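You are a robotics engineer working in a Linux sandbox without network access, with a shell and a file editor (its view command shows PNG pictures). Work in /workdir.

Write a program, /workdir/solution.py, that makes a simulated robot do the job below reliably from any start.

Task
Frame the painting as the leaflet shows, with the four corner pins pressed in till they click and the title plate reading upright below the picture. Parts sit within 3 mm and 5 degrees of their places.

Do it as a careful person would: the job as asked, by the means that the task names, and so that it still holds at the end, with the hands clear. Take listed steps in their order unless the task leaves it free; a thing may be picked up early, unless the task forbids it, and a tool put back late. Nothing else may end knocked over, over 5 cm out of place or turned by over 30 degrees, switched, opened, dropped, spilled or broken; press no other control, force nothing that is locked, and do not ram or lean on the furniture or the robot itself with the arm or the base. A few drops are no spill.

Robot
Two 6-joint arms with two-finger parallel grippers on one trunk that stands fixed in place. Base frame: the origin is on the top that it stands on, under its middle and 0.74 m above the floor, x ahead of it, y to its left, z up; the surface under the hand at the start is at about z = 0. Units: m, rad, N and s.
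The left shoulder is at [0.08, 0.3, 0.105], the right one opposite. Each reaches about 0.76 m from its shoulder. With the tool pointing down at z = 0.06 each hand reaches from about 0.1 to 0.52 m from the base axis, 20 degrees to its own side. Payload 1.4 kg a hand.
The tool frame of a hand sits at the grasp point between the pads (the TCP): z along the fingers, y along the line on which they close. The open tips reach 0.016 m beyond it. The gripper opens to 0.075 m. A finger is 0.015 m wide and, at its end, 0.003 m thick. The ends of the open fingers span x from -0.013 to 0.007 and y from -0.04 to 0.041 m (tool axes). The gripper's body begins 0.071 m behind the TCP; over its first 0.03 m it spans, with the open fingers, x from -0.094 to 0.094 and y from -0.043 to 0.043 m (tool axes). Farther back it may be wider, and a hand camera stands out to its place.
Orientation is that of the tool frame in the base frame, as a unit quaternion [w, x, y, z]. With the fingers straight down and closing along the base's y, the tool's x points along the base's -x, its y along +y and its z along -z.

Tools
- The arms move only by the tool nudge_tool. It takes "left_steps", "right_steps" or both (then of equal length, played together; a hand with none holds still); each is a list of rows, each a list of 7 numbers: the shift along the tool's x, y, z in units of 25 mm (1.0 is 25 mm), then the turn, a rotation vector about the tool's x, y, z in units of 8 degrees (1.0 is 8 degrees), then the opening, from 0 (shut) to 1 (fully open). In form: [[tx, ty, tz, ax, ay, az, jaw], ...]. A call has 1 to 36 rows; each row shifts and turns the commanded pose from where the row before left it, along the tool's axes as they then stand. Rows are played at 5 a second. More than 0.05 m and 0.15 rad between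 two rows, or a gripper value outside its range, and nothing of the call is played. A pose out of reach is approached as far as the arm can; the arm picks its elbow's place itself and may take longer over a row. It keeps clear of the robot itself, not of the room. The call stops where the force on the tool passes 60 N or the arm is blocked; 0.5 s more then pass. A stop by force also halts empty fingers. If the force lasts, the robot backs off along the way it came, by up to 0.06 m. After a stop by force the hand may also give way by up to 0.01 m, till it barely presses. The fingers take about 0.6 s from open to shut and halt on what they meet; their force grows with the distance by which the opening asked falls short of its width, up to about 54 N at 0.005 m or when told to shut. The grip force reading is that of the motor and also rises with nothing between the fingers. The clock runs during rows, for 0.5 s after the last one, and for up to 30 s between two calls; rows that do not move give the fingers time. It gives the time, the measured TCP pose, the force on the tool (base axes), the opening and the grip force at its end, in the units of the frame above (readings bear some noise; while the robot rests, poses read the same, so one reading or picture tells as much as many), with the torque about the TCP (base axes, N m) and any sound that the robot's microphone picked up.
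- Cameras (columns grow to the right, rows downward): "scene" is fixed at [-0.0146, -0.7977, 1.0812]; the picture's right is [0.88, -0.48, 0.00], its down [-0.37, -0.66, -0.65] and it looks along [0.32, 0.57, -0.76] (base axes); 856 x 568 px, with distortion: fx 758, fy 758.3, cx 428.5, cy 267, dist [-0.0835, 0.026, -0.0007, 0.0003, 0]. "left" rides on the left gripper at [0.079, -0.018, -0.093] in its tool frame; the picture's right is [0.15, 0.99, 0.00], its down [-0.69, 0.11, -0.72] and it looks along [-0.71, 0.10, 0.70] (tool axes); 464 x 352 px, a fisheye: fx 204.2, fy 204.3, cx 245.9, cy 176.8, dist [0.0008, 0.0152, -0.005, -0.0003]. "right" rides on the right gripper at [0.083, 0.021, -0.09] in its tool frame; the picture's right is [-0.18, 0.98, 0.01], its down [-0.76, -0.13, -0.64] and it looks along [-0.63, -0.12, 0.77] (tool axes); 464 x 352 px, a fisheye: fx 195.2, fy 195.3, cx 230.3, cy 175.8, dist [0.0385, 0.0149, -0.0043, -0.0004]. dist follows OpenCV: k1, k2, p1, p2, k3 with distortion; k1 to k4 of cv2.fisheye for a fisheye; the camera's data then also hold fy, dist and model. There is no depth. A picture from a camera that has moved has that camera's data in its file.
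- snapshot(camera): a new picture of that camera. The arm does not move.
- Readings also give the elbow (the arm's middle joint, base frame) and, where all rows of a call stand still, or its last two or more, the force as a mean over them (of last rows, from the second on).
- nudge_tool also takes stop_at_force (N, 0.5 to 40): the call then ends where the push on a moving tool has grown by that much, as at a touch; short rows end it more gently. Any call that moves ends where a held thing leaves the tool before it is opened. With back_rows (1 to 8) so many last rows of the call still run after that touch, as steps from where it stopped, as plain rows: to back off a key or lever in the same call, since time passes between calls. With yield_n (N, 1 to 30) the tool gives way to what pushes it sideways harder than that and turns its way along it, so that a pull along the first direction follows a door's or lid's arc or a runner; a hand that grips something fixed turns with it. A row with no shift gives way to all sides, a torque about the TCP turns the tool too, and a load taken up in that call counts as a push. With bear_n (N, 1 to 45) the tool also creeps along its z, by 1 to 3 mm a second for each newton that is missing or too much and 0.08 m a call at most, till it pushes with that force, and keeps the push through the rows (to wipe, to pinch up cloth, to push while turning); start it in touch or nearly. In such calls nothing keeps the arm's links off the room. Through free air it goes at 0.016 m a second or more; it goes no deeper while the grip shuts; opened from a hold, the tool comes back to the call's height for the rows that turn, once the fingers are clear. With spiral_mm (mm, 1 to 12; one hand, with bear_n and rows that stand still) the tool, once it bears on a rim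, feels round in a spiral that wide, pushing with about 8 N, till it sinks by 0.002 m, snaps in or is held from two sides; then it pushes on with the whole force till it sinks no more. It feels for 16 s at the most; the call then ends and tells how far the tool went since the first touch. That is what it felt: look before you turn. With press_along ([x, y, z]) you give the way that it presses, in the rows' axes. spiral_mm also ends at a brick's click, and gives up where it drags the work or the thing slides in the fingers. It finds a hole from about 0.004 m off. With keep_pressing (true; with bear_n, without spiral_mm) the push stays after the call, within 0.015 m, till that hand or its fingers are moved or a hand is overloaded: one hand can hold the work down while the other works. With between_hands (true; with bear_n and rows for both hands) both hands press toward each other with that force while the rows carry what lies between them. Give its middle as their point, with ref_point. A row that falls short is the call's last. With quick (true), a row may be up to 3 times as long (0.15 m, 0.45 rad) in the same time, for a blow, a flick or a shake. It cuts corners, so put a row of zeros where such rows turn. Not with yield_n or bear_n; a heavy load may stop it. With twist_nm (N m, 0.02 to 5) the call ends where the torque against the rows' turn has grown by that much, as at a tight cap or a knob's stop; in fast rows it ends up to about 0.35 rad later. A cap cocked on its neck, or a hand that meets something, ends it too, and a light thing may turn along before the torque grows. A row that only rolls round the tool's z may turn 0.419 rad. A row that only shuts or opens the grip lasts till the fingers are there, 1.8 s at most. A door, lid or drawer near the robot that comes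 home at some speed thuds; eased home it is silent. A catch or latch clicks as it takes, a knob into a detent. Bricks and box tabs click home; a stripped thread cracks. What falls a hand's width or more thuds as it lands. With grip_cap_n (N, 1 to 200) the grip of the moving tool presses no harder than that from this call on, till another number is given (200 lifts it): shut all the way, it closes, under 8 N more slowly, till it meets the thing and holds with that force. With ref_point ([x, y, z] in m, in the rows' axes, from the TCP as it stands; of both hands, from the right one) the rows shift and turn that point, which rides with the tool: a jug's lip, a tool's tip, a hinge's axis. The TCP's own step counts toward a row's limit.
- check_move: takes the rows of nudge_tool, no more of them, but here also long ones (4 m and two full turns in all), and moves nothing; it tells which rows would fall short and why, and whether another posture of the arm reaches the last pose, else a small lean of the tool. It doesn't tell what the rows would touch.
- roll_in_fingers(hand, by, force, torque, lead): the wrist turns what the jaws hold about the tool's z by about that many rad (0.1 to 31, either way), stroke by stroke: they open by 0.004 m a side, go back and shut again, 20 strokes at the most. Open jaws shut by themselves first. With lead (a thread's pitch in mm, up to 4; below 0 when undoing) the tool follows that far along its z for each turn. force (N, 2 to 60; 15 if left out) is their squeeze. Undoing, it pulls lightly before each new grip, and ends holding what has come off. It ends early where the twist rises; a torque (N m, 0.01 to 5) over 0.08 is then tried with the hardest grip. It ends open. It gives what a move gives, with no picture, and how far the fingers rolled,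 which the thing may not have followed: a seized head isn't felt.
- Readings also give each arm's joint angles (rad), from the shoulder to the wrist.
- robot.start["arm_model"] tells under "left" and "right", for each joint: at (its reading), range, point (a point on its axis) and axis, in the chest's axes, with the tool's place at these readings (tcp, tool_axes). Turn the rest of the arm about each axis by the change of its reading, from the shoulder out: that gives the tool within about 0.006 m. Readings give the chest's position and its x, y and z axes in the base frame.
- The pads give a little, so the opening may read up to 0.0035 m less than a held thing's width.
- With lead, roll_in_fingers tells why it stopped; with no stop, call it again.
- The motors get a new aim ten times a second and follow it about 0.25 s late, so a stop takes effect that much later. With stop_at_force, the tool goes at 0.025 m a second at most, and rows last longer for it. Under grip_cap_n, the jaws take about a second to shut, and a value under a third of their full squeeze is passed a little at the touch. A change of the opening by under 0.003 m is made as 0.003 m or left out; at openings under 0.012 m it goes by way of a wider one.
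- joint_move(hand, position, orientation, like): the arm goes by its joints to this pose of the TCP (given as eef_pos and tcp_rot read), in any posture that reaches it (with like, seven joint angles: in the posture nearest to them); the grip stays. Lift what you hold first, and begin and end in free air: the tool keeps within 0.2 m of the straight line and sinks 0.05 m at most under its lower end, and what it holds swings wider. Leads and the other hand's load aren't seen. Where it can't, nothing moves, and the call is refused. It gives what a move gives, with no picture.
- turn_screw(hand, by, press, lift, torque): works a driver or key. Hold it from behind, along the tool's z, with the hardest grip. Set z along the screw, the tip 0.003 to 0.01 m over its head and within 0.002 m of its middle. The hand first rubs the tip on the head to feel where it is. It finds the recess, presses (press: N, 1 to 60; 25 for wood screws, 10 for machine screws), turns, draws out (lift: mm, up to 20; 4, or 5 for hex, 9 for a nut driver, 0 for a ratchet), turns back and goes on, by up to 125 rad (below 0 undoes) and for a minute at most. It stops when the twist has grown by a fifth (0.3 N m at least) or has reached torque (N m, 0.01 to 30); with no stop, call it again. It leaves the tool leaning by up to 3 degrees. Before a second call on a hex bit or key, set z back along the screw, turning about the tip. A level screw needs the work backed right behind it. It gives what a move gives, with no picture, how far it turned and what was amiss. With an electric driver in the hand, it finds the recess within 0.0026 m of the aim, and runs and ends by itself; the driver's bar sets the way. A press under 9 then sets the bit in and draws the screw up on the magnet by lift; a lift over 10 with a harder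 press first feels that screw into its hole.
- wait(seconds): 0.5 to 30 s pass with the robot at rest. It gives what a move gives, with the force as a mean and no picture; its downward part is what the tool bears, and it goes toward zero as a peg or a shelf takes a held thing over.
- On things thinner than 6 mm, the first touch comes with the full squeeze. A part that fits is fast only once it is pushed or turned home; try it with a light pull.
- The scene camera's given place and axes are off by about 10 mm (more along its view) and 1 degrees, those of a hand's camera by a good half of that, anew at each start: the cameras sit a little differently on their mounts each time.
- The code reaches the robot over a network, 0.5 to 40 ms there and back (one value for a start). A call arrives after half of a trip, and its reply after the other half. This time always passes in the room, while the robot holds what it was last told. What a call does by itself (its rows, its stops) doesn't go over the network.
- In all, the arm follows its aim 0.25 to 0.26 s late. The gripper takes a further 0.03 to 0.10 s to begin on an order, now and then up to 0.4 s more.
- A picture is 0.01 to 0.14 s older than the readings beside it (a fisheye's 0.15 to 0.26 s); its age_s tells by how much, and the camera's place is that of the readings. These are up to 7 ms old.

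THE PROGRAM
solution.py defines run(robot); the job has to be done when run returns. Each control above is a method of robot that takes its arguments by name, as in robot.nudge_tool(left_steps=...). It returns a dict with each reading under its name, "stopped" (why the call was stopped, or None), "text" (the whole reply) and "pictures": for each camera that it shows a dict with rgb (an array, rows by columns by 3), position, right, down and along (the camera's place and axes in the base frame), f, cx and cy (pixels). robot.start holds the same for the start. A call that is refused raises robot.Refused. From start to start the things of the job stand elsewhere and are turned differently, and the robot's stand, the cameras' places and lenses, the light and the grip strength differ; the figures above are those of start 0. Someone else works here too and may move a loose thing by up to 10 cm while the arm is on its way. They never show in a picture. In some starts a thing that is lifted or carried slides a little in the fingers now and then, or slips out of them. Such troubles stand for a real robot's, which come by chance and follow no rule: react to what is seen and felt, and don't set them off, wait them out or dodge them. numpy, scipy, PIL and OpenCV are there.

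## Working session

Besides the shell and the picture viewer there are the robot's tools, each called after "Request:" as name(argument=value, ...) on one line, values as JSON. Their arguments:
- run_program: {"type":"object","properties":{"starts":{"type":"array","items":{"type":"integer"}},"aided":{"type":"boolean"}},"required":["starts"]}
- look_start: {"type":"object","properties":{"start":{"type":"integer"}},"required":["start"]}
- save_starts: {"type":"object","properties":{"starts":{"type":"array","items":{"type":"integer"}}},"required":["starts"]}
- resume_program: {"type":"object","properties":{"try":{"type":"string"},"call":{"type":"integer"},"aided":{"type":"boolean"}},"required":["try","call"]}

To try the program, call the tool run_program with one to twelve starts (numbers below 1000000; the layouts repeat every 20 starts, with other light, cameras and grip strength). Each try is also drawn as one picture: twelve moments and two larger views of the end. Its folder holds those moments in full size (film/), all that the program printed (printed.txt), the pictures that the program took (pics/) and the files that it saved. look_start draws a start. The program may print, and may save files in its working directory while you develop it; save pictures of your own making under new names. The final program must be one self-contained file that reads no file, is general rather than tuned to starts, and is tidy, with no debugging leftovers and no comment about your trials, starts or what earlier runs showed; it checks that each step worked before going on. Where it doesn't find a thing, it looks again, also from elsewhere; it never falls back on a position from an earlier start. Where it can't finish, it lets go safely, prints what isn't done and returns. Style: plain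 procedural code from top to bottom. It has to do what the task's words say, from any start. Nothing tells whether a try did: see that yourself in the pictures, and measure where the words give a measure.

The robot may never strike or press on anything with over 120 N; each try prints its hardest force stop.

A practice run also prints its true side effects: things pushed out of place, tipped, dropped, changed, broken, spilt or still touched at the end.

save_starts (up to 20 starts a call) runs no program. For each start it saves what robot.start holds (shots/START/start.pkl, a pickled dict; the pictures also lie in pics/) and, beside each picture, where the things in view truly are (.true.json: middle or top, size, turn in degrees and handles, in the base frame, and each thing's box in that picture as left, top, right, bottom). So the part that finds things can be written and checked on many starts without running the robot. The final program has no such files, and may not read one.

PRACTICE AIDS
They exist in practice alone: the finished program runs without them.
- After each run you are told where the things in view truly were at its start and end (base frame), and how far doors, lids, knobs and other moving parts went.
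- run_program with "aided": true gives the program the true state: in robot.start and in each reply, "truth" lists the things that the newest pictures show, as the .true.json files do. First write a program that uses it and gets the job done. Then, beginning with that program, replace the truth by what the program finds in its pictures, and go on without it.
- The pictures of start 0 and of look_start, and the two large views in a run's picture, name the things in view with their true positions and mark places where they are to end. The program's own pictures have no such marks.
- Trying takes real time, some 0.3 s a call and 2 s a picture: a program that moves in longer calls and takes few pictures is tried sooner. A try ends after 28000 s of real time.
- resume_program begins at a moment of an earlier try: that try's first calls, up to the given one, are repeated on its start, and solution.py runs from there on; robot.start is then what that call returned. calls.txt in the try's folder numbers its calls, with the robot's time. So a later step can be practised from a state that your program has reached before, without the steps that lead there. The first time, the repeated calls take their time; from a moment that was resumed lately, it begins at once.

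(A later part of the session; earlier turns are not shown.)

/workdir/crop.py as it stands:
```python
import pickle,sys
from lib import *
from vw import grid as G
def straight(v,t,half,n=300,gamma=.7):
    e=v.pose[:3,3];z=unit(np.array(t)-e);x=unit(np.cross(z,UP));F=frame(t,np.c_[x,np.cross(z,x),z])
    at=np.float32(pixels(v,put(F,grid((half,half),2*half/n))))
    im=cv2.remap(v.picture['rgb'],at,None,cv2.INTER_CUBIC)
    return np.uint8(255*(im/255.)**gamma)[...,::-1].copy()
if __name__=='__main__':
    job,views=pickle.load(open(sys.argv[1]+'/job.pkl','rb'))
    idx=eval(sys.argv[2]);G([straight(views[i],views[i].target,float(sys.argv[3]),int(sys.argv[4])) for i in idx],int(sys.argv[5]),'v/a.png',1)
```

View /workdir/v/a.png

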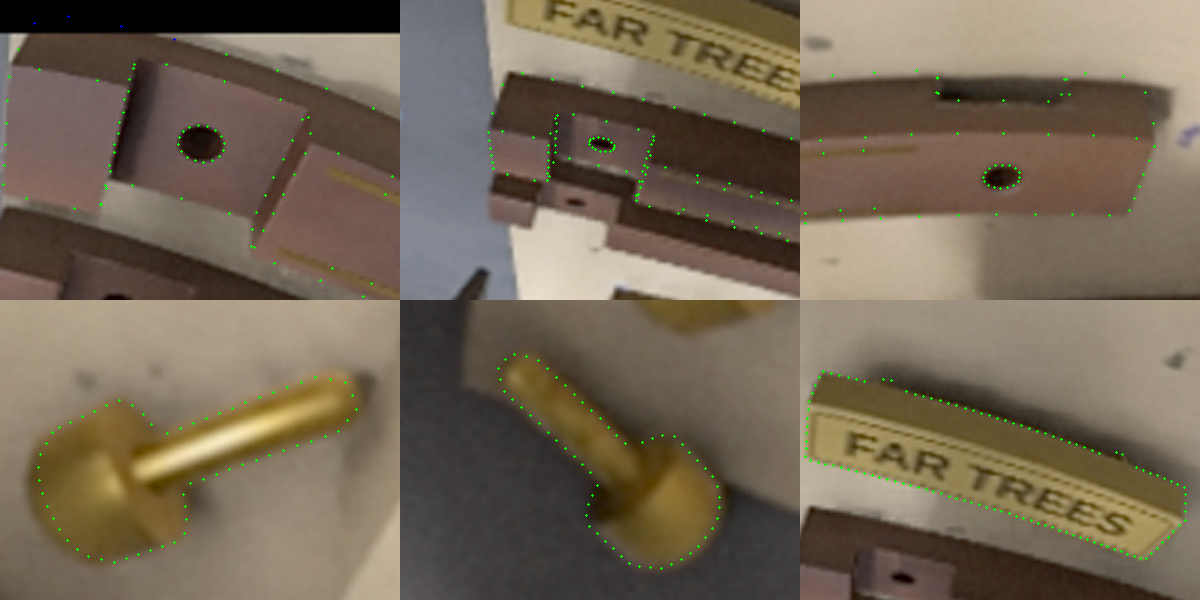

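```bash
cd /workdir && wc -l src/*.py && cat build.sh ex/common.py ex/cal.py ed.py data.py
```

```text
   37 src/00_head.py
  168 src/10_geometry.py
  104 src/20_room.py
  118 src/30_motion.py
  242 src/40_vision.py
  127 src/50_painting.py
  102 src/55_calibrate.py
  128 src/58_parts.py
   13 src/60_survey.py
 1039 total
#!/bin/bash
# build.sh [experiment.py]: lib.py = all src; solution.py = lib (+ experiment)
cd /workdir; cat src/*.py > lib.py; cat lib.py $@ > solution.py; python3 -m py_compile solution.py


import pickle, time, traceback
np.set_printoptions(precision=4, suppress=True, linewidth=200)
OUT = open("out.txt", "w")
def say(*a):
    print(*a, file=OUT, flush=True)
def save(job, name, extra=None):
    r = job.robot; job.robot = None
    pickle.dump((job, extra), open(name, "wb"))
    job.robot = r
def load(robot, path):
    job, extra = pickle.load(open(path, "rb"))
    job.robot = robot
    return job, extra
def slim(view):
    v = SimpleNamespace(**vars(view)); v.rgb = None; v.log = None
    return v
def run(robot):
    try:
        main(robot)
    except Exception:
        say(traceback.format_exc())
def eye_posture(job, arm, eye, target, floor=0.04, room=0.01, tries=600, spread=0.5):
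    rng = np.random.default_rng(0); best = None
    for _ in range(tries):
        z = unit(np.array(target, float) - eye); x = unit(np.cross(z, rng.normal(size=3)))
        off = rng.uniform([-spread, -spread], [0.1, spread])
        cam = frame(eye, np.c_[x, np.cross(z, x), z]) @ turn(*off)
        h = cam @ inv(arm.mount); j = joints_for(arm, h)
        if slack(arm, j) < 0.06: continue
        if gap(moved(h, hand_shape(arm, arm.jaw)), floors(job)) < floor or elbow_room(job, arm, j, arm.jaw) < room: continue
        c = norm(off + [0.2, 0]) + 0.1 * np.abs(j - arm.joints).max()
        if best is None or c < best[0]: best = c, j
    return None if best is None else best[1]
def peek(job, arm, eye, target, **k):
    j = eye_posture(job, arm, np.array(eye, float), target, **k)
    if j is None: say("no posture", eye); return None
    try: travel(job, arm, j)
    except Trouble as t: say(t); return None
    return look(job, arm.name)

def main(robot):
    t0 = time.time()
    job = make_job(robot)
    find_painting(job)
    views = calibrate(job)
    t = [t for t in robot.start["truth"] if "paint" in t["name"]][0]
    say("err", (job.painting[:3, 3] - [*t["centre"][:2], t["foot_top_z"][1] - .0036]) * 1000, round(heading(job.painting) / DEG - t["yaw"], 1), [round(job.scale / t["size"][0] * .876, 3) for t in robot.start["truth"] if "board" in t["name"]], "n", len(views), "rms", np.sqrt((job.misfit ** 2).mean()).round(2), min(v.agree for v in views), round(time.time() - t0))
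    sv = look_round(job)
    truth = robot.snapshot(camera="scene")["truth"]
    save(job, "job.pkl", ([slim(v) for v in views], [slim(v) for v in sv], robot.start["truth"], truth))
import re
def sub(f,a,b):
    f='src/'+f; s=open(f).read(); assert s.count(a)==1,(f,a,s.count(a)); open(f,'w').write(s.replace(a,b))
def fun(f,name,new):
    """replace top-level function `name` (with decorators) by text (may be empty)"""
    f='src/'+f; s=open(f).read()
    m=re.search(r'^(@\w+\n)?def '+name+r'\(.*?(?=^\S|\Z)',s,re.S|re.M); assert m,(f,name)
    end=m.end(); tail='\n\n' if end<len(s) else ''
    open(f,'w').write(s[:m.start()]+(new.strip('\n')+'\n'+tail if new else '')+s[end:])
import glob
from crop import *
np.set_printoptions(precision=3,suppress=True,linewidth=200)
def fat(v):
    v.rgb=np.float32(v.picture['rgb']);v.log=np.log(v.rgb+10);return v
def get(n):
    f=sorted(glob.glob(f'/workdir/runs/01[5-8]_start{n}/job.pkl'))[-1]
    job,(cv,sv,t0,t1)=pickle.load(open(f,'rb'))
    return job,[fat(v) for v in sv],t0,t1
def show(job,part,v,pose,K=5,size=(300,300),centre=(0,0,0)):
    u=pixels(v,put(pose,centre));c=np.array(size)/2
    im=cv2.warpAffine(v.picture['rgb'],np.array([[K,0,c[0]-K*u[0]],[0,K,c[1]-K*u[1]]]),size,flags=cv2.INTER_CUBIC);im=np.uint8(255*(im/255)**.65)[...,::-1].copy()
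    P=outline_of(job,part,pose,False)(v.pose[:3,3])[:,:3]
    for q,ok in zip(pixels(v,P),in_sight(v,P)): cv2.circle(im,np.int32(np.round((q-u)*K+c)),1,(0,255,0) if ok else (255,0,0),-1)
    return im
```

```bash
cd /workdir && cat src/00_head.py src/10_geometry.py src/20_room.py
```

```text
"""Frame the painting: long rails, short rails, four corner pins, then the title plate."""
import math
from functools import lru_cache
from itertools import product
from types import SimpleNamespace

import cv2
import numpy as np
from scipy.spatial.distance import cdist
from scipy.spatial.transform import Rotation

DEG = np.pi / 180
UP = np.array([0.0, 0.0, 1.0])
DOWN = np.diag([-1.0, 1.0, -1.0, 1.0])
FULL_OPENING = 0.075


# The kit's sizes at scale 1 (m); the scale is measured. Heights count from the top of the painting's mount.
CANVAS = np.array([0.119, 0.089])
CANVAS_TOP = 0.0038
MOUNT = np.array([0.142, 0.112])
CORNER = np.array([0.132, 0.102])
BOARD = np.array([0.438, 0.164])
BOARD_TOP, TABLE_TOP = -0.009, -0.013
HOLE_RADIUS = 0.0035
SIGNS = [(-1, -1), (1, -1), (1, 1), (-1, 1)]
RAIL_HALF, RAIL_HEIGHT, NOTCH_HALF, OVERHANG, INLAY = 0.012, 0.018, 0.0125, 0.028, 0.0086
HEAD = [(0.0085, 0.0), (0.0085, 0.008), (0.007, 0.0103), (0.004, 0.0116), (0.001, 0.012)]
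SHAFT = [(0.003, 0.0), (0.003, -0.0215), (0.0015, -0.024)]
PLATE = np.array([0.035, 0.008, 0.008])
PEG, PEG_PLACE, PEG_HOLE = [(0.0022, 0.0), (0.0022, -0.008), (0.0015, -0.009)], 0.024, 0.0027
FIXTURES = [((-0.142, -0.112, -0.02), (0.142, 0.112, 0.0)), ((-0.119, -0.089, -0.02), (0.119, 0.089, CANVAS_TOP)),
            ((-0.424, -0.012, -0.02), (-0.35, 0.012, 0.005)), ((0.36, -0.121, -0.02), (0.394, 0.121, 0.021))]
# A finger's sections: distance behind the tip, near and far edge along the hand's x, thickness.
FINGER_SECTIONS = [(0.0, 0.005, -0.005, 0.003), (0.003, 0.007, -0.008, 0.003), (0.008, 0.007, -0.012, 0.005),
                   (0.014, 0.007, -0.017, 0.006), (0.022, 0.007, -0.023, 0.008), (0.034, 0.007, -0.033, 0.012),
                   (0.05, 0.007, -0.05, 0.019), (0.07, 0.007, -0.085, 0.025), (0.085, 0.007, -0.093, 0.025)]
# ---------------------------------------------------------------- poses and cameras

def rot(vector):
    return cv2.Rodrigues(np.asarray(vector, float))[0]


def rotvec(matrix):
    return Rotation.from_matrix(matrix[:3, :3]).as_rotvec()


def frame(place=(0, 0, 0), axes=None):
    pose = np.eye(4)
    pose[:3, 3] = place
    if axes is not None:
        pose[:3, :3] = axes
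    return pose


def turn(x=0.0, y=0.0, z=0.0):
    return frame(axes=rot([x, y, z]))


def flat(x, y, z, yaw):
    return frame((x, y, z), rot([0, 0, yaw]))


def inv(pose):
    return frame(-pose[:3, :3].T @ pose[:3, 3], pose[:3, :3].T)


def put(pose, points):
    return np.asarray(points, float) @ pose[:3, :3].T + pose[:3, 3]


def nudged(pose, change):
    """The pose after a shift and a turn in its own axes."""
    return pose @ frame(change[:3], rot(change[3:6]))


def raised(pose, height):
    return frame((0, 0, height)) @ pose


def heading(pose):
    return np.arctan2(pose[1, 0], pose[0, 0])


def wrapped(angle, period=2 * np.pi):
    return (angle + period / 2) % period - period / 2


def norm(vectors):
    return np.linalg.norm(vectors, axis=-1)


def unit(vectors):
    return vectors / (norm(vectors)[..., None] + 1e-12)


def stated_pose(picture):
    """The camera's pose as the robot states it."""
    u, _, v = np.linalg.svd(np.array([picture["right"], picture["down"], picture["along"]]).T)
    return frame(picture["position"], u @ v)


def project(picture, points):
    """Pixels of points given in the camera's frame."""
    x, y, z = points[..., 0], points[..., 1], points[..., 2]
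    k = picture["dist"]
    if picture["model"] == "fisheye":
        radius = np.hypot(x, y) + 1e-12
        angle = np.arctan2(radius, z)
        a = np.minimum(angle * angle, 2.5)
        gain = angle * (1 + a * (k[0] + a * (k[1] + a * (k[2] + a * k[3])))) / radius
        u, v = x * gain, y * gain
    else:
        x, y = x / np.maximum(z, 1e-3), y / np.maximum(z, 1e-3)
        a = np.minimum(x * x + y * y, 1.5)
        gain = 1 + a * (k[0] + a * (k[1] + a * k[4]))
        u = x * gain + 2 * k[2] * x * y + k[3] * (a + 2 * x * x)
        v = y * gain + k[2] * (a + 2 * y * y) + 2 * k[3] * x * y
    return np.stack([picture["cx"] + picture["f"] * u, picture["cy"] + picture["fy"] * v], -1)


def rays(picture, pixels):
    """Unit directions of pixels in the camera's frame."""
    pixels = np.asarray(pixels, float)
    lens = np.array([[picture["f"], 0, picture["cx"]], [0, picture["fy"], picture["cy"]], [0, 0, 1]])
    undistort = cv2.fisheye.undistortPoints if picture["model"] == "fisheye" else cv2.undistortPoints
    plain = undistort(pixels.reshape(-1, 1, 2), lens, np.asarray(picture["dist"], float)).reshape(-1, 2)
    return unit(np.c_[plain, np.ones(len(plain))]).reshape(pixels.shape[:-1] + (3,))


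# ---------------------------------------------------------------- arm kinematics
# Joints here are: swing, shoulder, elbow, wrist pitch, wrist side tilt and roll.

def make_arm(start, name):
    """Link lengths and joint ranges of one arm, from the robot's own model."""
    model = start["arm_model"][name]
    used = [0, 1, 3, 4, 5, 6]
    point = np.array(model["point"])[used] + start["chest position"]
    axis = np.array(model["axis"])[used]
    tool = frame(np.add(model["tcp"], start["chest position"]), np.array(model["tool_axes"]).T)
    wrist = point[4] + axis[4] * ((point[5] - point[4]) @ axis[4])
    ahead = np.cross(axis[1], UP)
    hand_ahead = axis[4] * np.sign(axis[4] @ ahead)
    hand_up = np.cross(hand_ahead, axis[1])
    arm = SimpleNamespace(
        name=name, side=np.sign(point[0][1]), base=np.r_[point[0][:2], point[1][2]],
        shoulder=(point[1] - point[0]) @ ahead, upper=norm(point[2] - point[1]), fore=norm(point[3] - point[2]),
        drop=np.array([(wrist - point[3]) @ hand_ahead, 0, (wrist - point[3]) @ hand_up]),
        wrist=put(inv(tool), wrist), offset=np.zeros(6), stand=frame(), tip=frame((0, 0, 0.0155)), mount=None,
        aim=read_pose(start, name), jaw=start[name + "_opening"], held=None)
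    sense = np.sign([axis[0][2], 1, axis[2] @ axis[1], axis[3] @ axis[1], axis[4] @ hand_ahead, -axis[5] @ tool[:3, 2]])
    spans = (np.array(model["range"])[used] - np.array(model["at"])[used, None]) * sense[:, None]
    arm.low, arm.high = (joints_of(arm, tool)[:, None] + np.sort(spans, axis=1)).T
    return arm


def read_pose(reply, name):
    w, x, y, z = reply[name + "_tcp_rot"]
    return frame(reply[name + "_eef_pos"], Rotation.from_quat([x, y, z, w]).as_matrix())


def joints_of(arm, tool):
    """Joint angles for a pose of the TCP; the elbow is straight where the pose is too far off."""
    x, y, z = put(tool, arm.wrist) - arm.base
    swing = math.atan2(y, x)
    axes = rot([0, 0, -swing]) @ tool[:3, :3] @ DOWN[:3, :3]
    pitch = math.atan2(axes[0, 2], axes[2, 2])
    side = -math.asin(min(1.0, max(-1.0, axes[1, 2])))
    roll = math.atan2(axes[1, 0], axes[1, 1])
    out, _, up = np.array([math.hypot(x, y) - arm.shoulder, 0, z]) - rot([0, pitch, 0]) @ arm.drop
    bend = (out ** 2 + up ** 2 - arm.upper ** 2 - arm.fore ** 2) / (2 * arm.upper * arm.fore)
    elbow = math.acos(min(1.0, max(-1.0, bend)))
    shoulder = math.atan2(out, up) - math.atan2(arm.fore * math.sin(elbow), arm.upper + arm.fore * math.cos(elbow))
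    return np.array([swing, shoulder, elbow, pitch - shoulder - elbow, side, roll])


def links_of(arm, joints):
    """Shoulder, elbow, wrist pitch joint and wrist centre."""
    swing, shoulder, elbow, wrist = joints[:4]
    steps = [[arm.shoulder, 0, 0], [arm.upper * math.sin(shoulder), 0, arm.upper * math.cos(shoulder)],
             [arm.fore * math.sin(shoulder + elbow), 0, arm.fore * math.cos(shoulder + elbow)],
             rot([0, shoulder + elbow + wrist, 0]) @ arm.drop]
    return np.cumsum(steps, axis=0) @ rot([0, 0, swing]).T + arm.base


def tool_of(arm, joints):
    axes = (rot([0, 0, joints[0]]) @ rot([0, joints[1] + joints[2] + joints[3], 0])
            @ rot([joints[4], 0, 0]) @ rot([0, 0, joints[5]]) @ DOWN[:3, :3])
    return frame(links_of(arm, joints)[3] - axes @ arm.wrist, axes)


def hand_of(arm, joints):
    """Where the fingertips truly are when the motors read these joints."""
    return arm.stand @ tool_of(arm, joints + arm.offset) @ arm.tip


def joints_for(arm, hand):
    return joints_of(arm, inv(arm.stand) @ hand @ inv(arm.tip)) - arm.offset


def slack(arm, joints):
    """How far the nearest joint is from its end or the elbow from being stretched (rad)."""
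    return min((joints - arm.low).min(), (arm.high - joints).min(), joints[2] - 0.3)


# ---------------------------------------------------------------- keeping clear of things

def block(pose, low, high):
    """An obstacle: a box between two corners given in the pose's frame."""
    low, high = np.array(low, float), np.array(high, float)
    return inv(pose @ frame((low + high) / 2)), (high - low) / 2


def distance_to(obstacle, points):
    over = np.abs(put(obstacle[0], points)) - obstacle[1]
    return norm(np.maximum(over, 0)) + np.minimum(over.max(-1), 0)


def gap(balls, obstacles):
    """The least room between balls (x, y, z, radius) and obstacles."""
    return min([(distance_to(o, balls[:, :3]) - balls[:, 3]).min() for o in obstacles], default=1.0)


def moved(pose, balls):
    return np.c_[put(pose, balls[:, :3]), balls[:, 3]]


@lru_cache
def hand_balls(opening):
    """Fingers and gripper body as balls in the hand's frame, whose origin lies between the fingertips."""
    balls = []
    for back, near, far, thick in FINGER_SECTIONS:
        for x, side in product(np.linspace(near - thick / 2, far + thick / 2, 4), (-1, 1)):
            balls.append([x, side * (opening + thick) / 2, -max(back, thick / 2, -1.1 * x), thick / 2])
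    balls += [[x, y, -0.105, 0.014] for x in (-0.005, -0.043, -0.081) for y in (-0.03, 0.0, 0.03)]
    balls += [[-0.044, 0, -back, 0.032] for back in (0.13, 0.17)]
    return np.array(balls)


def hand_shape(arm, opening):
    camera = put(arm.mount, (0, 0, -0.016))
    stalk = np.linspace(camera, [-0.044, 0, -0.135], 5)[1:4]
    return np.vstack([hand_balls(round(opening, 3)), np.c_[stalk, [0.008] * 3], np.r_[camera, 0.017]])


def link_balls(arm, joints):
    shoulder, elbow, pitch, wrist = put(arm.stand, links_of(arm, joints + arm.offset))
    motor = wrist + 0.045 * rot([0, 0, joints[0]]) @ rot([0, joints[1:4].sum(), 0])[:, 0]
    centres = np.vstack([np.linspace(shoulder, elbow, 6), np.linspace(elbow, pitch, 6)[1:], wrist, motor])
    return np.c_[centres, np.full(len(centres), 0.04)]


def furniture(job):
    """What stands about and has to be given a wide berth: leaflet, wall, shelves, the robot's mast and the arms' feet."""
    leaflet = job.painting @ frame((0, 0.165, -0.013)) @ turn(x=-33 * DEG)
    things = [block(leaflet, (-0.225, 0, 0), (0.225, 0.2, 0.33)),
              block(flat(*job.painting[:3, 3], -np.pi / 2), (-2, 0.37, -1), (2, 1, 1)),
              block(job.painting, (-1, -0.3, -1), (-0.62, 1, 1)),
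              block(frame(), (-0.2, -0.06, -0.1), (0.06, 0.06, 0.9))]
    return things + [block(frame(arm.base), (-0.05, -0.04, -0.2), (0.042, 0.04, 0.0)) for arm in job.arms]


def fixtures(job):
    """The painting and the two holder blocks on the board."""
    return [block(job.painting, np.multiply(low, job.scale), np.multiply(high, job.scale)) for low, high in FIXTURES]


def floors(job):
    return [block(job.painting, np.r_[-BOARD, -0.1] * job.scale, np.r_[BOARD, BOARD_TOP] * job.scale),
            block(job.painting, (-2, -2, -0.5), (2, 2, TABLE_TOP * job.scale))]


def clutter(job, but=None):
    """Fixtures and all parts that lie somewhere."""
    lying = [part for part in job.parts if part is not but and part.pose is not None and part.grip is None]
    return fixtures(job) + [block(part.pose, low * job.scale, high * job.scale)
                            for part in lying for low, high in part.boxes]


def part_balls(job, part):
    """A part as balls in its own frame."""
    balls = []
    for low, high in part.boxes:
        radius = np.sort(high - low)[1] / 2
        inset = np.minimum(radius, (high - low) / 2)
        count = 2 + int(norm(high - low) / radius / 2)
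        balls += [[*centre, radius] for centre in np.linspace(low + inset, high - inset, count)]
    return np.array(balls) * job.scale


def other(job, arm):
    return job.arms[arm is job.arms[0]]


def elbow_room(job, arm, joints, opening, load=None):
    """The room that the arm and its load have from the furniture and from the robot itself."""
    shape = hand_shape(arm, opening) if load is None else np.vstack([hand_shape(arm, opening), load])
    hand, links = moved(hand_of(arm, joints), shape), link_balls(arm, joints)
    mate = other(job, arm)
    theirs = np.vstack([link_balls(mate, mate.joints), moved(hand_now(mate), hand_shape(mate, mate.jaw)[::-3])])
    mine = np.vstack([hand, links[4:]])
    apart = [(cdist(a[:, :3], b[:, :3]) - a[:, 3, None] - b[:, 3]).min() for a, b in ((mine, theirs), (hand, links[:6]))]
    return min(gap(mine, furniture(job)), apart[0] - 0.015, apart[1])


def load_of(job, arm):
    return None if arm.held is None else moved(arm.held.grip, part_balls(job, arm.held))
```

```bash
cd /workdir && cat src/30_motion.py src/40_vision.py
```

```text
# ---------------------------------------------------------------- moving

class Trouble(Exception):
    """A step did not work out."""


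def hand_now(arm):
    return hand_of(arm, arm.joints)


def take_readings(job, reply):
    for arm in job.arms:
        arm.joints = joints_of(arm, read_pose(reply, arm.name))
        arm.opening = reply[arm.name + "_opening"]
        arm.force = np.array(reply.get(arm.name + "_mean force", reply[arm.name + "_wrist_force"]))


def play(job, arm, path, jaw=None, **options):
    """Command a list of postures, one a row. Returns the robot's reply, with "cut" set if it ended early."""
    arm.jaw = min(max(arm.jaw if jaw is None else jaw, 0.0), FULL_OPENING)
    rows = []
    for joints in path:
        goal = tool_of(arm, joints)
        shift, spin = (goal - arm.aim)[:3, 3], rotvec(inv(arm.aim) @ goal)
        count = 1 + int(max(norm(shift) / 0.045, norm(spin) / 0.14))
        for i in range(count):
            axes = arm.aim[:3, :3] @ rot(spin * i / count)
            rows.append(np.r_[shift @ axes / count / 0.025, spin / count / (8 * DEG), arm.jaw / FULL_OPENING].tolist())
        arm.aim = goal
    for first in range(0, len(rows), 36):
        reply = job.robot.nudge_tool(**{arm.name + "_steps": rows[first:first + 36]}, **options)
        take_readings(job, reply)
        reply["cut"] = bool(reply["stopped"]) or "out of reach" in reply["text"]
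        if reply["cut"] or "bear_n" in options:
            arm.aim = tool_of(arm, arm.joints)
            break
    return reply


def aimed(arm):
    return joints_of(arm, arm.aim)


def set_jaw(job, arm, opening, **options):
    play(job, arm, [aimed(arm)] * 3, opening, **options)


def line(arm, start, goal, step=0.012):
    """Postures along a straight line between two poses of the hand."""
    spin = rotvec(inv(start) @ goal)
    count = 1 + int(max(norm((goal - start)[:3, 3]), 0.15 * norm(spin)) / step)
    return [joints_for(arm, frame(start[:3, 3] * (1 - t) + goal[:3, 3] * t, start[:3, :3] @ rot(spin * t)))
            for t in np.linspace(0, 1, count + 1)[1:]]


def swing(arm, start, goal, arch):
    """Postures eased from one to another, with the shoulder lifting the hand by an arch on the way."""
    a, b = tool_of(arm, start), tool_of(arm, goal)
    turning = max(norm(rotvec(inv(a) @ b)), np.abs(goal - start).max(), 2 * arch)
    count = 2 + int(max(norm((a - b)[:3, 3]) / 0.028, turning / 0.09))
    t = (1 - np.cos(np.linspace(0, np.pi, count + 1)[1:, None])) / 2
    path = start + (goal - start) * t
    path[:, 1] -= arch * 2 * np.sqrt(t * (1 - t))[:, 0]
    return list(np.clip(path, arm.low + 0.02, arm.high - 0.02))


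def is_free(job, arm, path):
    """Whether a path keeps a safe distance from everything; near its ends, as much as they do."""
    load, things = load_of(job, arm), clutter(job) + floors(job)
    opening = max(arm.jaw, arm.opening)
    shape = hand_shape(arm, opening) if load is None else np.vstack([hand_shape(arm, opening), load])

    def room(joints):
        return np.array([gap(moved(hand_of(arm, joints), shape), things), elbow_room(job, arm, joints, opening, load)])

    ends = [(joints, room(joints) - 0.004) for joints in (path[0], path[-1])]
    return all((room(joints) >= np.min([[0.025] * 2] + [had + 0.03 * np.abs(joints - end).max() for end, had in ends], axis=0)).all()
               for joints in path[2::4] + path[::4] + path[1::2])


def posture(arm, bearing, radius, height, lean=0.0, roll=0.0):
    """Joints that put the fingertips at a bearing and radius from the arm's foot, leaning outward."""
    return joints_for(arm, flat(*arm.base[:2], height, bearing) @ frame((radius, 0, 0)) @ turn(y=-lean) @ turn(z=roll) @ DOWN)


def find_way(job, arm, goal):
    """A path through free air to a posture, or None."""
    start = aimed(arm)
    for attempt in range(150):
        stops = [start, goal]
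        for share in ([], [0.5], [0.0, 1.0])[(attempt > 3) + (attempt > 50)]:
            near = start + (goal - start) * share
            via = posture(arm, near[0], *job.dice.uniform([0.25, 0.1, 0.1], [0.42, 0.18, 0.4]), near[5])
            stops.insert(-1, np.clip(via + job.dice.normal(size=6) * [0.25, 0, 0, 0, 0.2, 0.6], arm.low + 0.05, arm.high - 0.05))
        path = [joints for a, b in zip(stops, stops[1:]) for joints in swing(arm, a, b, 0.1 * (attempt % 4))]
        if is_free(job, arm, [start] + path):
            return path + [goal]
    return None


def follow(job, arm, path, jaw=None):
    if path is None:
        raise Trouble(f"the {arm.name} arm has no free way")
    reply = play(job, arm, path, jaw)
    if reply["cut"]:
        raise Trouble(f"the {arm.name} arm was held up: {reply['text'].splitlines()[-2:]}")


def travel(job, arm, goal, jaw=None):
    follow(job, arm, find_way(job, arm, goal), jaw)


def park(job, arm):
    goal = posture(arm, arm.side * 25 * DEG, 0.27, 0.16, 0.25)
    if np.abs(goal - arm.joints).max() > 0.05:
        travel(job, arm, goal)


# ---------------------------------------------------------------- pictures

def make_view(job, name, picture):
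    """A picture with the best known pose of its camera, and the part of it that the robot leaves clear."""
    arm = next((arm for arm in job.arms if arm.name == name), None)
    rgb = picture["rgb"].astype(np.float32)
    view = SimpleNamespace(picture=picture, rgb=rgb, log=np.log(rgb + 10), arm=arm, pose=stated_pose(picture))
    if arm is None:
        view.clear = np.ones(rgb.shape[:2], np.uint8)
    else:
        view.joints, view.pose = arm.joints, hand_now(arm) @ arm.mount
        view.clear = hand_mask(arm, picture, arm.opening)
    for mate in job.arms:
        if mate is not arm:
            blot(view.clear, picture, inv(view.pose) @ hand_now(mate), hand_solids(mate.opening))
            balls = np.vstack([link_balls(mate, mate.joints), moved(hand_now(mate), hand_shape(mate, 0)[-6:])])
            blot(view.clear, picture, inv(view.pose), [ball[:3] + ball[3] * np.array(list(product((-0.8, 0.8), repeat=3))) for ball in balls])
    view.clear[:2] = view.clear[-2:] = view.clear[:, :2] = view.clear[:, -2:] = 0
    return view


def hand_solids(opening):
    """The gripper as convex pieces, each given by its corners."""
    solids = [list(product((0.007, -0.093), (y, y + 0.025), (-0.083, -0.13))) for y in (-0.05, -0.025, 0, 0.025)]
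    for side, pair in product((-1, 1), zip(FINGER_SECTIONS, FINGER_SECTIONS[1:])):
        solids.append([(x, side * (opening / 2 + y), -back) for back, near, far, thick in pair
                       for x in (near, far) for y in (0, thick)])
    return solids


def blot(clear, picture, pose, solids):
    for solid in solids:
        corners = put(pose, solid)
        if (unit(corners)[:, 2] > 0.3).any():
            hull = cv2.convexHull(np.int32(project(picture, corners) * 16))
            cv2.fillConvexPoly(clear, hull, 0, shift=4)
            cv2.polylines(clear, [hull], True, 0, 2, shift=4)


def hand_mask(arm, picture, opening):
    """The part of a hand camera's picture that neither the lens's rim nor the gripper hides."""
    height, width = picture["rgb"].shape[:2]
    clear = cv2.circle(np.zeros((height, width), np.uint8), (int(picture["cx"]), int(picture["cy"])), width // 2 - 10, 1, -1)
    blot(clear, picture, inv(arm.mount), hand_solids(opening))
    return clear


def look(job, name):
    return make_view(job, name, job.robot.snapshot(camera=name)["pictures"][name])


def from_above(eye, target):
    return unit(eye - target)[2]


def go_and_look(job, arm, points, distance, liking=from_above, height=0.06):
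    """Bring a hand's camera to where it sees the points well, the first one above all. Returns a view or None."""
    picture = arm.lens
    blank = SimpleNamespace(picture=picture, clear=cv2.erode(hand_mask(arm, picture, FULL_OPENING), np.ones((21, 21)), borderValue=0))
    bearing = math.atan2(*(points[0] - arm.base)[1::-1])
    options = []
    for lean, side, roll, x, y, away in job.dice.uniform([-0.5, -1, -2, -0.4, -0.5, 0.9], [0.9, 1, 2, 0.4, 0.1, 1.5], (1200, 6)):
        hand = flat(*points[0], bearing) @ turn(y=-lean) @ turn(x=side) @ turn(z=roll) @ DOWN
        hand = hand @ frame(-put(arm.mount, unit(np.array([x, y, 1])) * distance * away))
        joints = joints_for(arm, hand)
        if slack(arm, joints) > 0.08:
            blank.pose = hand @ arm.mount
            cost = 0.4 * away + 0.03 * np.abs(joints - arm.joints).max()
            options.append((in_sight(blank, points).mean() + liking(blank.pose[:3, 3], points[0]) - cost, joints, hand))
    shape, things, ways = hand_shape(arm, FULL_OPENING), clutter(job), 0
    for _, joints, hand in sorted(options, key=lambda option: -option[0]):
        balls = moved(hand, shape)
        if gap(balls, floors(job)) > height and gap(balls, things) > 0.02 and elbow_room(job, arm, joints, FULL_OPENING) > 0.025:
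            path, ways = find_way(job, arm, joints), ways + 1
            if path is not None:
                follow(job, arm, path, FULL_OPENING)
                return look(job, arm.name)
            if ways == 3:
                break
    return None


def pixels(view, points):
    return project(view.picture, put(inv(view.pose), points))


def sample(image, at):
    """The image's values at any array of pixel positions."""
    count = at.size // 2
    padded = np.zeros((count // 128 + 1, 128, 2), np.float32)
    padded.reshape(-1, 2)[:count] = at.reshape(-1, 2)
    values = cv2.remap(image, padded, None, cv2.INTER_LINEAR).reshape((-1,) + image.shape[2:])
    return values[:count].reshape(at.shape[:-1] + image.shape[2:])


def in_sight(view, points):
    return sample(view.clear, pixels(view, points)) > 0


def on_plane(view, at, pose):
    """Where the rays through pixels meet the pose's x-y plane, in that pose's frame."""
    camera = inv(pose) @ view.pose
    way = rays(view.picture, at) @ camera[:3, :3].T
    return camera[:3, 3] - way * (camera[2, 3] / np.minimum(way[..., 2:], -1e-3))


def grid(half, cell):
    """Points of a flat grid round the origin; x runs along the columns, y along the rows."""
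    x, y = np.meshgrid(*[np.arange(-round(h / cell), round(h / cell) + 1) * cell for h in half])
    return np.stack([x, y, 0 * x], -1)


def blur(image, sigma):
    return cv2.GaussianBlur(np.float32(image), (0, 0), sigma)


def hues(log):
    """Redness and yellowness, which shadows leave nearly alone."""
    return np.stack([log[..., 0] - log[..., 1], log[..., 1] - log[..., 2]], -1)


def mahogany(log):
    return log @ np.float32([1, -1.44, 0.44])


def brass(log):
    return log @ np.float32([-0.8, 1.8, -1])


def solve(residuals, count, steps=6):
    """Robust Gauss-Newton. residuals(x) gives (measured, prior) terms in units of their expected error."""
    x = np.zeros(count)
    for i in range(steps):
        measured, prior = residuals(x)
        both = np.r_[measured, prior]
        slope = np.stack([np.concatenate(residuals(x + 1e-6 * e)) - both for e in np.eye(count)], 1) / 1e-6
        spread = max(1.5, 1.5 * np.median(np.abs(measured))) if len(measured) and i < steps - 2 else 1.5
        weight = np.r_[1 / (1 + (measured / spread) ** 2), np.ones(len(prior))]
        normal = slope.T @ (slope * weight[:, None])
        x = x - np.linalg.solve(normal, slope.T @ (both * weight))
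    return x, normal


# ---------------------------------------------------------------- fitting outlines
# An outline is an array of rows: point, direction along the edge, direction across it and the kind of edge.

ANY_STEP, REDDER, BRIGHTER, GOLD_LINE, LESS_GOLD = range(5)


def edge(a, b, across, kind, spacing=0.004):
    a, b = np.array(a, float), np.array(b, float)
    count = max(2, int(norm(b - a) / spacing))
    points = a + (b - a) * (np.arange(count)[:, None] + 0.5) / count
    return np.c_[points, np.tile(np.r_[unit(b - a), across, kind], (count, 1))]


def rim(centre, radius, kind=BRIGHTER, count=16):
    angle = np.arange(count) * 2 * np.pi / count
    out = np.c_[np.cos(angle), np.sin(angle), 0 * angle]
    return np.c_[centre + radius * out, np.cross(UP, out), out, np.full(count, kind)]


def edge_strength(before, middle, after, level, kind):
    """How much colours sampled across an edge look like its kind. The first axis runs over the edge's points."""
    strength = np.zeros(before.shape[:-1], np.float32)
    for which in np.unique(kind):
        rows = kind == which
        if which in (ANY_STEP, BRIGHTER):
            rise = (after[rows] - before[rows]) / (level[rows] + 10)
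            strength[rows] = 0.6 * (norm(rise) / np.sqrt(3) if which == ANY_STEP else rise.mean(-1))
        elif which == GOLD_LINE:
            strength[rows] = np.log((middle[rows] + 10) / ((before[rows] + after[rows]) / 2 + 10)) @ np.float32([0, 1.5, -0.75])
        else:
            rise = np.log((after[rows] + 10) / (before[rows] + 10))
            strength[rows] = 2 * mahogany(rise) if which == REDDER else -0.7 * brass(rise)
    return strength


def edges_in(view, pose, outline):
    """The outline's points that are in sight, their kinds, their pixels and the picture's directions across them."""
    outline = outline[in_sight(view, put(pose, outline[:, :3]))]
    points = outline[:, :3]
    at = pixels(view, put(pose, points))
    normal = unit(pixels(view, put(pose, points + 1e-4 * outline[:, 3:6])) - at)[:, ::-1] * [1, -1]
    normal *= np.sign(((pixels(view, put(pose, points + 1e-4 * outline[:, 6:9])) - at) * normal).sum(1))[:, None]
    return points, outline[:, 9], at, normal


def trace(view, pose, outline, reach):
    """Search the picture across each edge point. Returns points, normals, pixels found and how many were in sight."""
    points, kind, at, normal = edges_in(view, pose, outline)
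    offsets = np.arange(-reach - 1.5, reach + 1.6, 0.5)
    strip = at[:, None] + offsets[:, None] * normal[:, None]
    rgb = np.mean([sample(view.rgb, strip + k * normal[:, None, ::-1] * [1, -1]) for k in (-1, 0, 1)], axis=0)
    strength = edge_strength(rgb[:, :-4], rgb[:, 2:-2], rgb[:, 4:], rgb.mean(1, keepdims=True), kind)
    best = (strength[:, 1:-1] * (1 - 0.4 * (offsets[3:-3] / reach) ** 2)).argmax(1) + 1
    before, peak, after = (strength[np.arange(len(at)), best + k] for k in (-1, 0, 1))
    found = at + normal * (offsets[best + 2] + 0.25 * (after - before) / np.maximum(2 * peak - before - after, 1e-6))[:, None]
    good = (peak > 0.03) & (peak >= before) & (peak >= after) & (sample(view.clear, found) > 0)
    return points[good], normal[good], found[good], len(at)


def search(dice, views, pose, outline_for, leeway, rounds):
    """Try many poses round a guess and keep the one whose outline lies on the clearest edges. Returns it and its score."""
    total = np.zeros(6)
    for _ in range(rounds):
        changes = dice.normal(size=(250, 6)) * 10 ** dice.uniform(-1, 0.2, (250, 1)) * (dice.uniform(size=(250, 6)) < 0.4) * leeway
        changes[0] = 0
        strengths = [np.zeros((5, len(changes)))]
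        for view in views:
            points, kind, _, normal = edges_in(view, pose, outline_for(put(inv(pose), view.pose[:3, 3])))
            tried = points[:, None] + changes[:, :3] + np.cross(changes[:, 3:], points[:, None])
            at = project(view.picture, np.float32(put(inv(view.pose) @ pose, tried)))
            before, middle, after = (sample(view.rgb, at + k * normal[:, None]) for k in (-1.5, 0, 1.5))
            strengths.append(np.tanh(edge_strength(before, middle, after, middle, kind) / 0.15) * sample(view.clear, at))
        scores = np.vstack(strengths).mean(0) - 0.004 * (((total + changes) / leeway) ** 2).sum(1)
        pose, total = nudged(pose, changes[scores.argmax()]), total + changes[scores.argmax()]
    return pose, scores.max()


def fit(views, pose, outline_for, leeway, reaches, expected=None):
    """Fit a thing's pose to its edges in the views. leeway is the expected error of each of its six freedoms.

    Returns the pose and the share of the outline in sight that was found where it should be.
    """
    first = pose if expected is None else expected
    for reach in reaches:
        traces = [trace(view, pose, outline_for(put(inv(pose), view.pose[:3, 3])), reach) for view in views]

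        def residuals(change):
            tried = nudged(pose, change)
            off = inv(first) @ tried
            misses = [((pixels(view, put(tried, points)) - found) * normal).sum(1)
                      for view, (points, normal, found, _) in zip(views, traces)]
            return np.concatenate(misses) / (0.15 * reach), np.r_[off[:3, 3], rotvec(off)] / leeway

        change, _ = solve(residuals, 6)
        misses = np.abs(residuals(change)[0]) * 0.15 * reach
        pose = nudged(pose, change)
    return pose, (misses < 0.8).sum() / max(20, sum(t[3] for t in traces))
```

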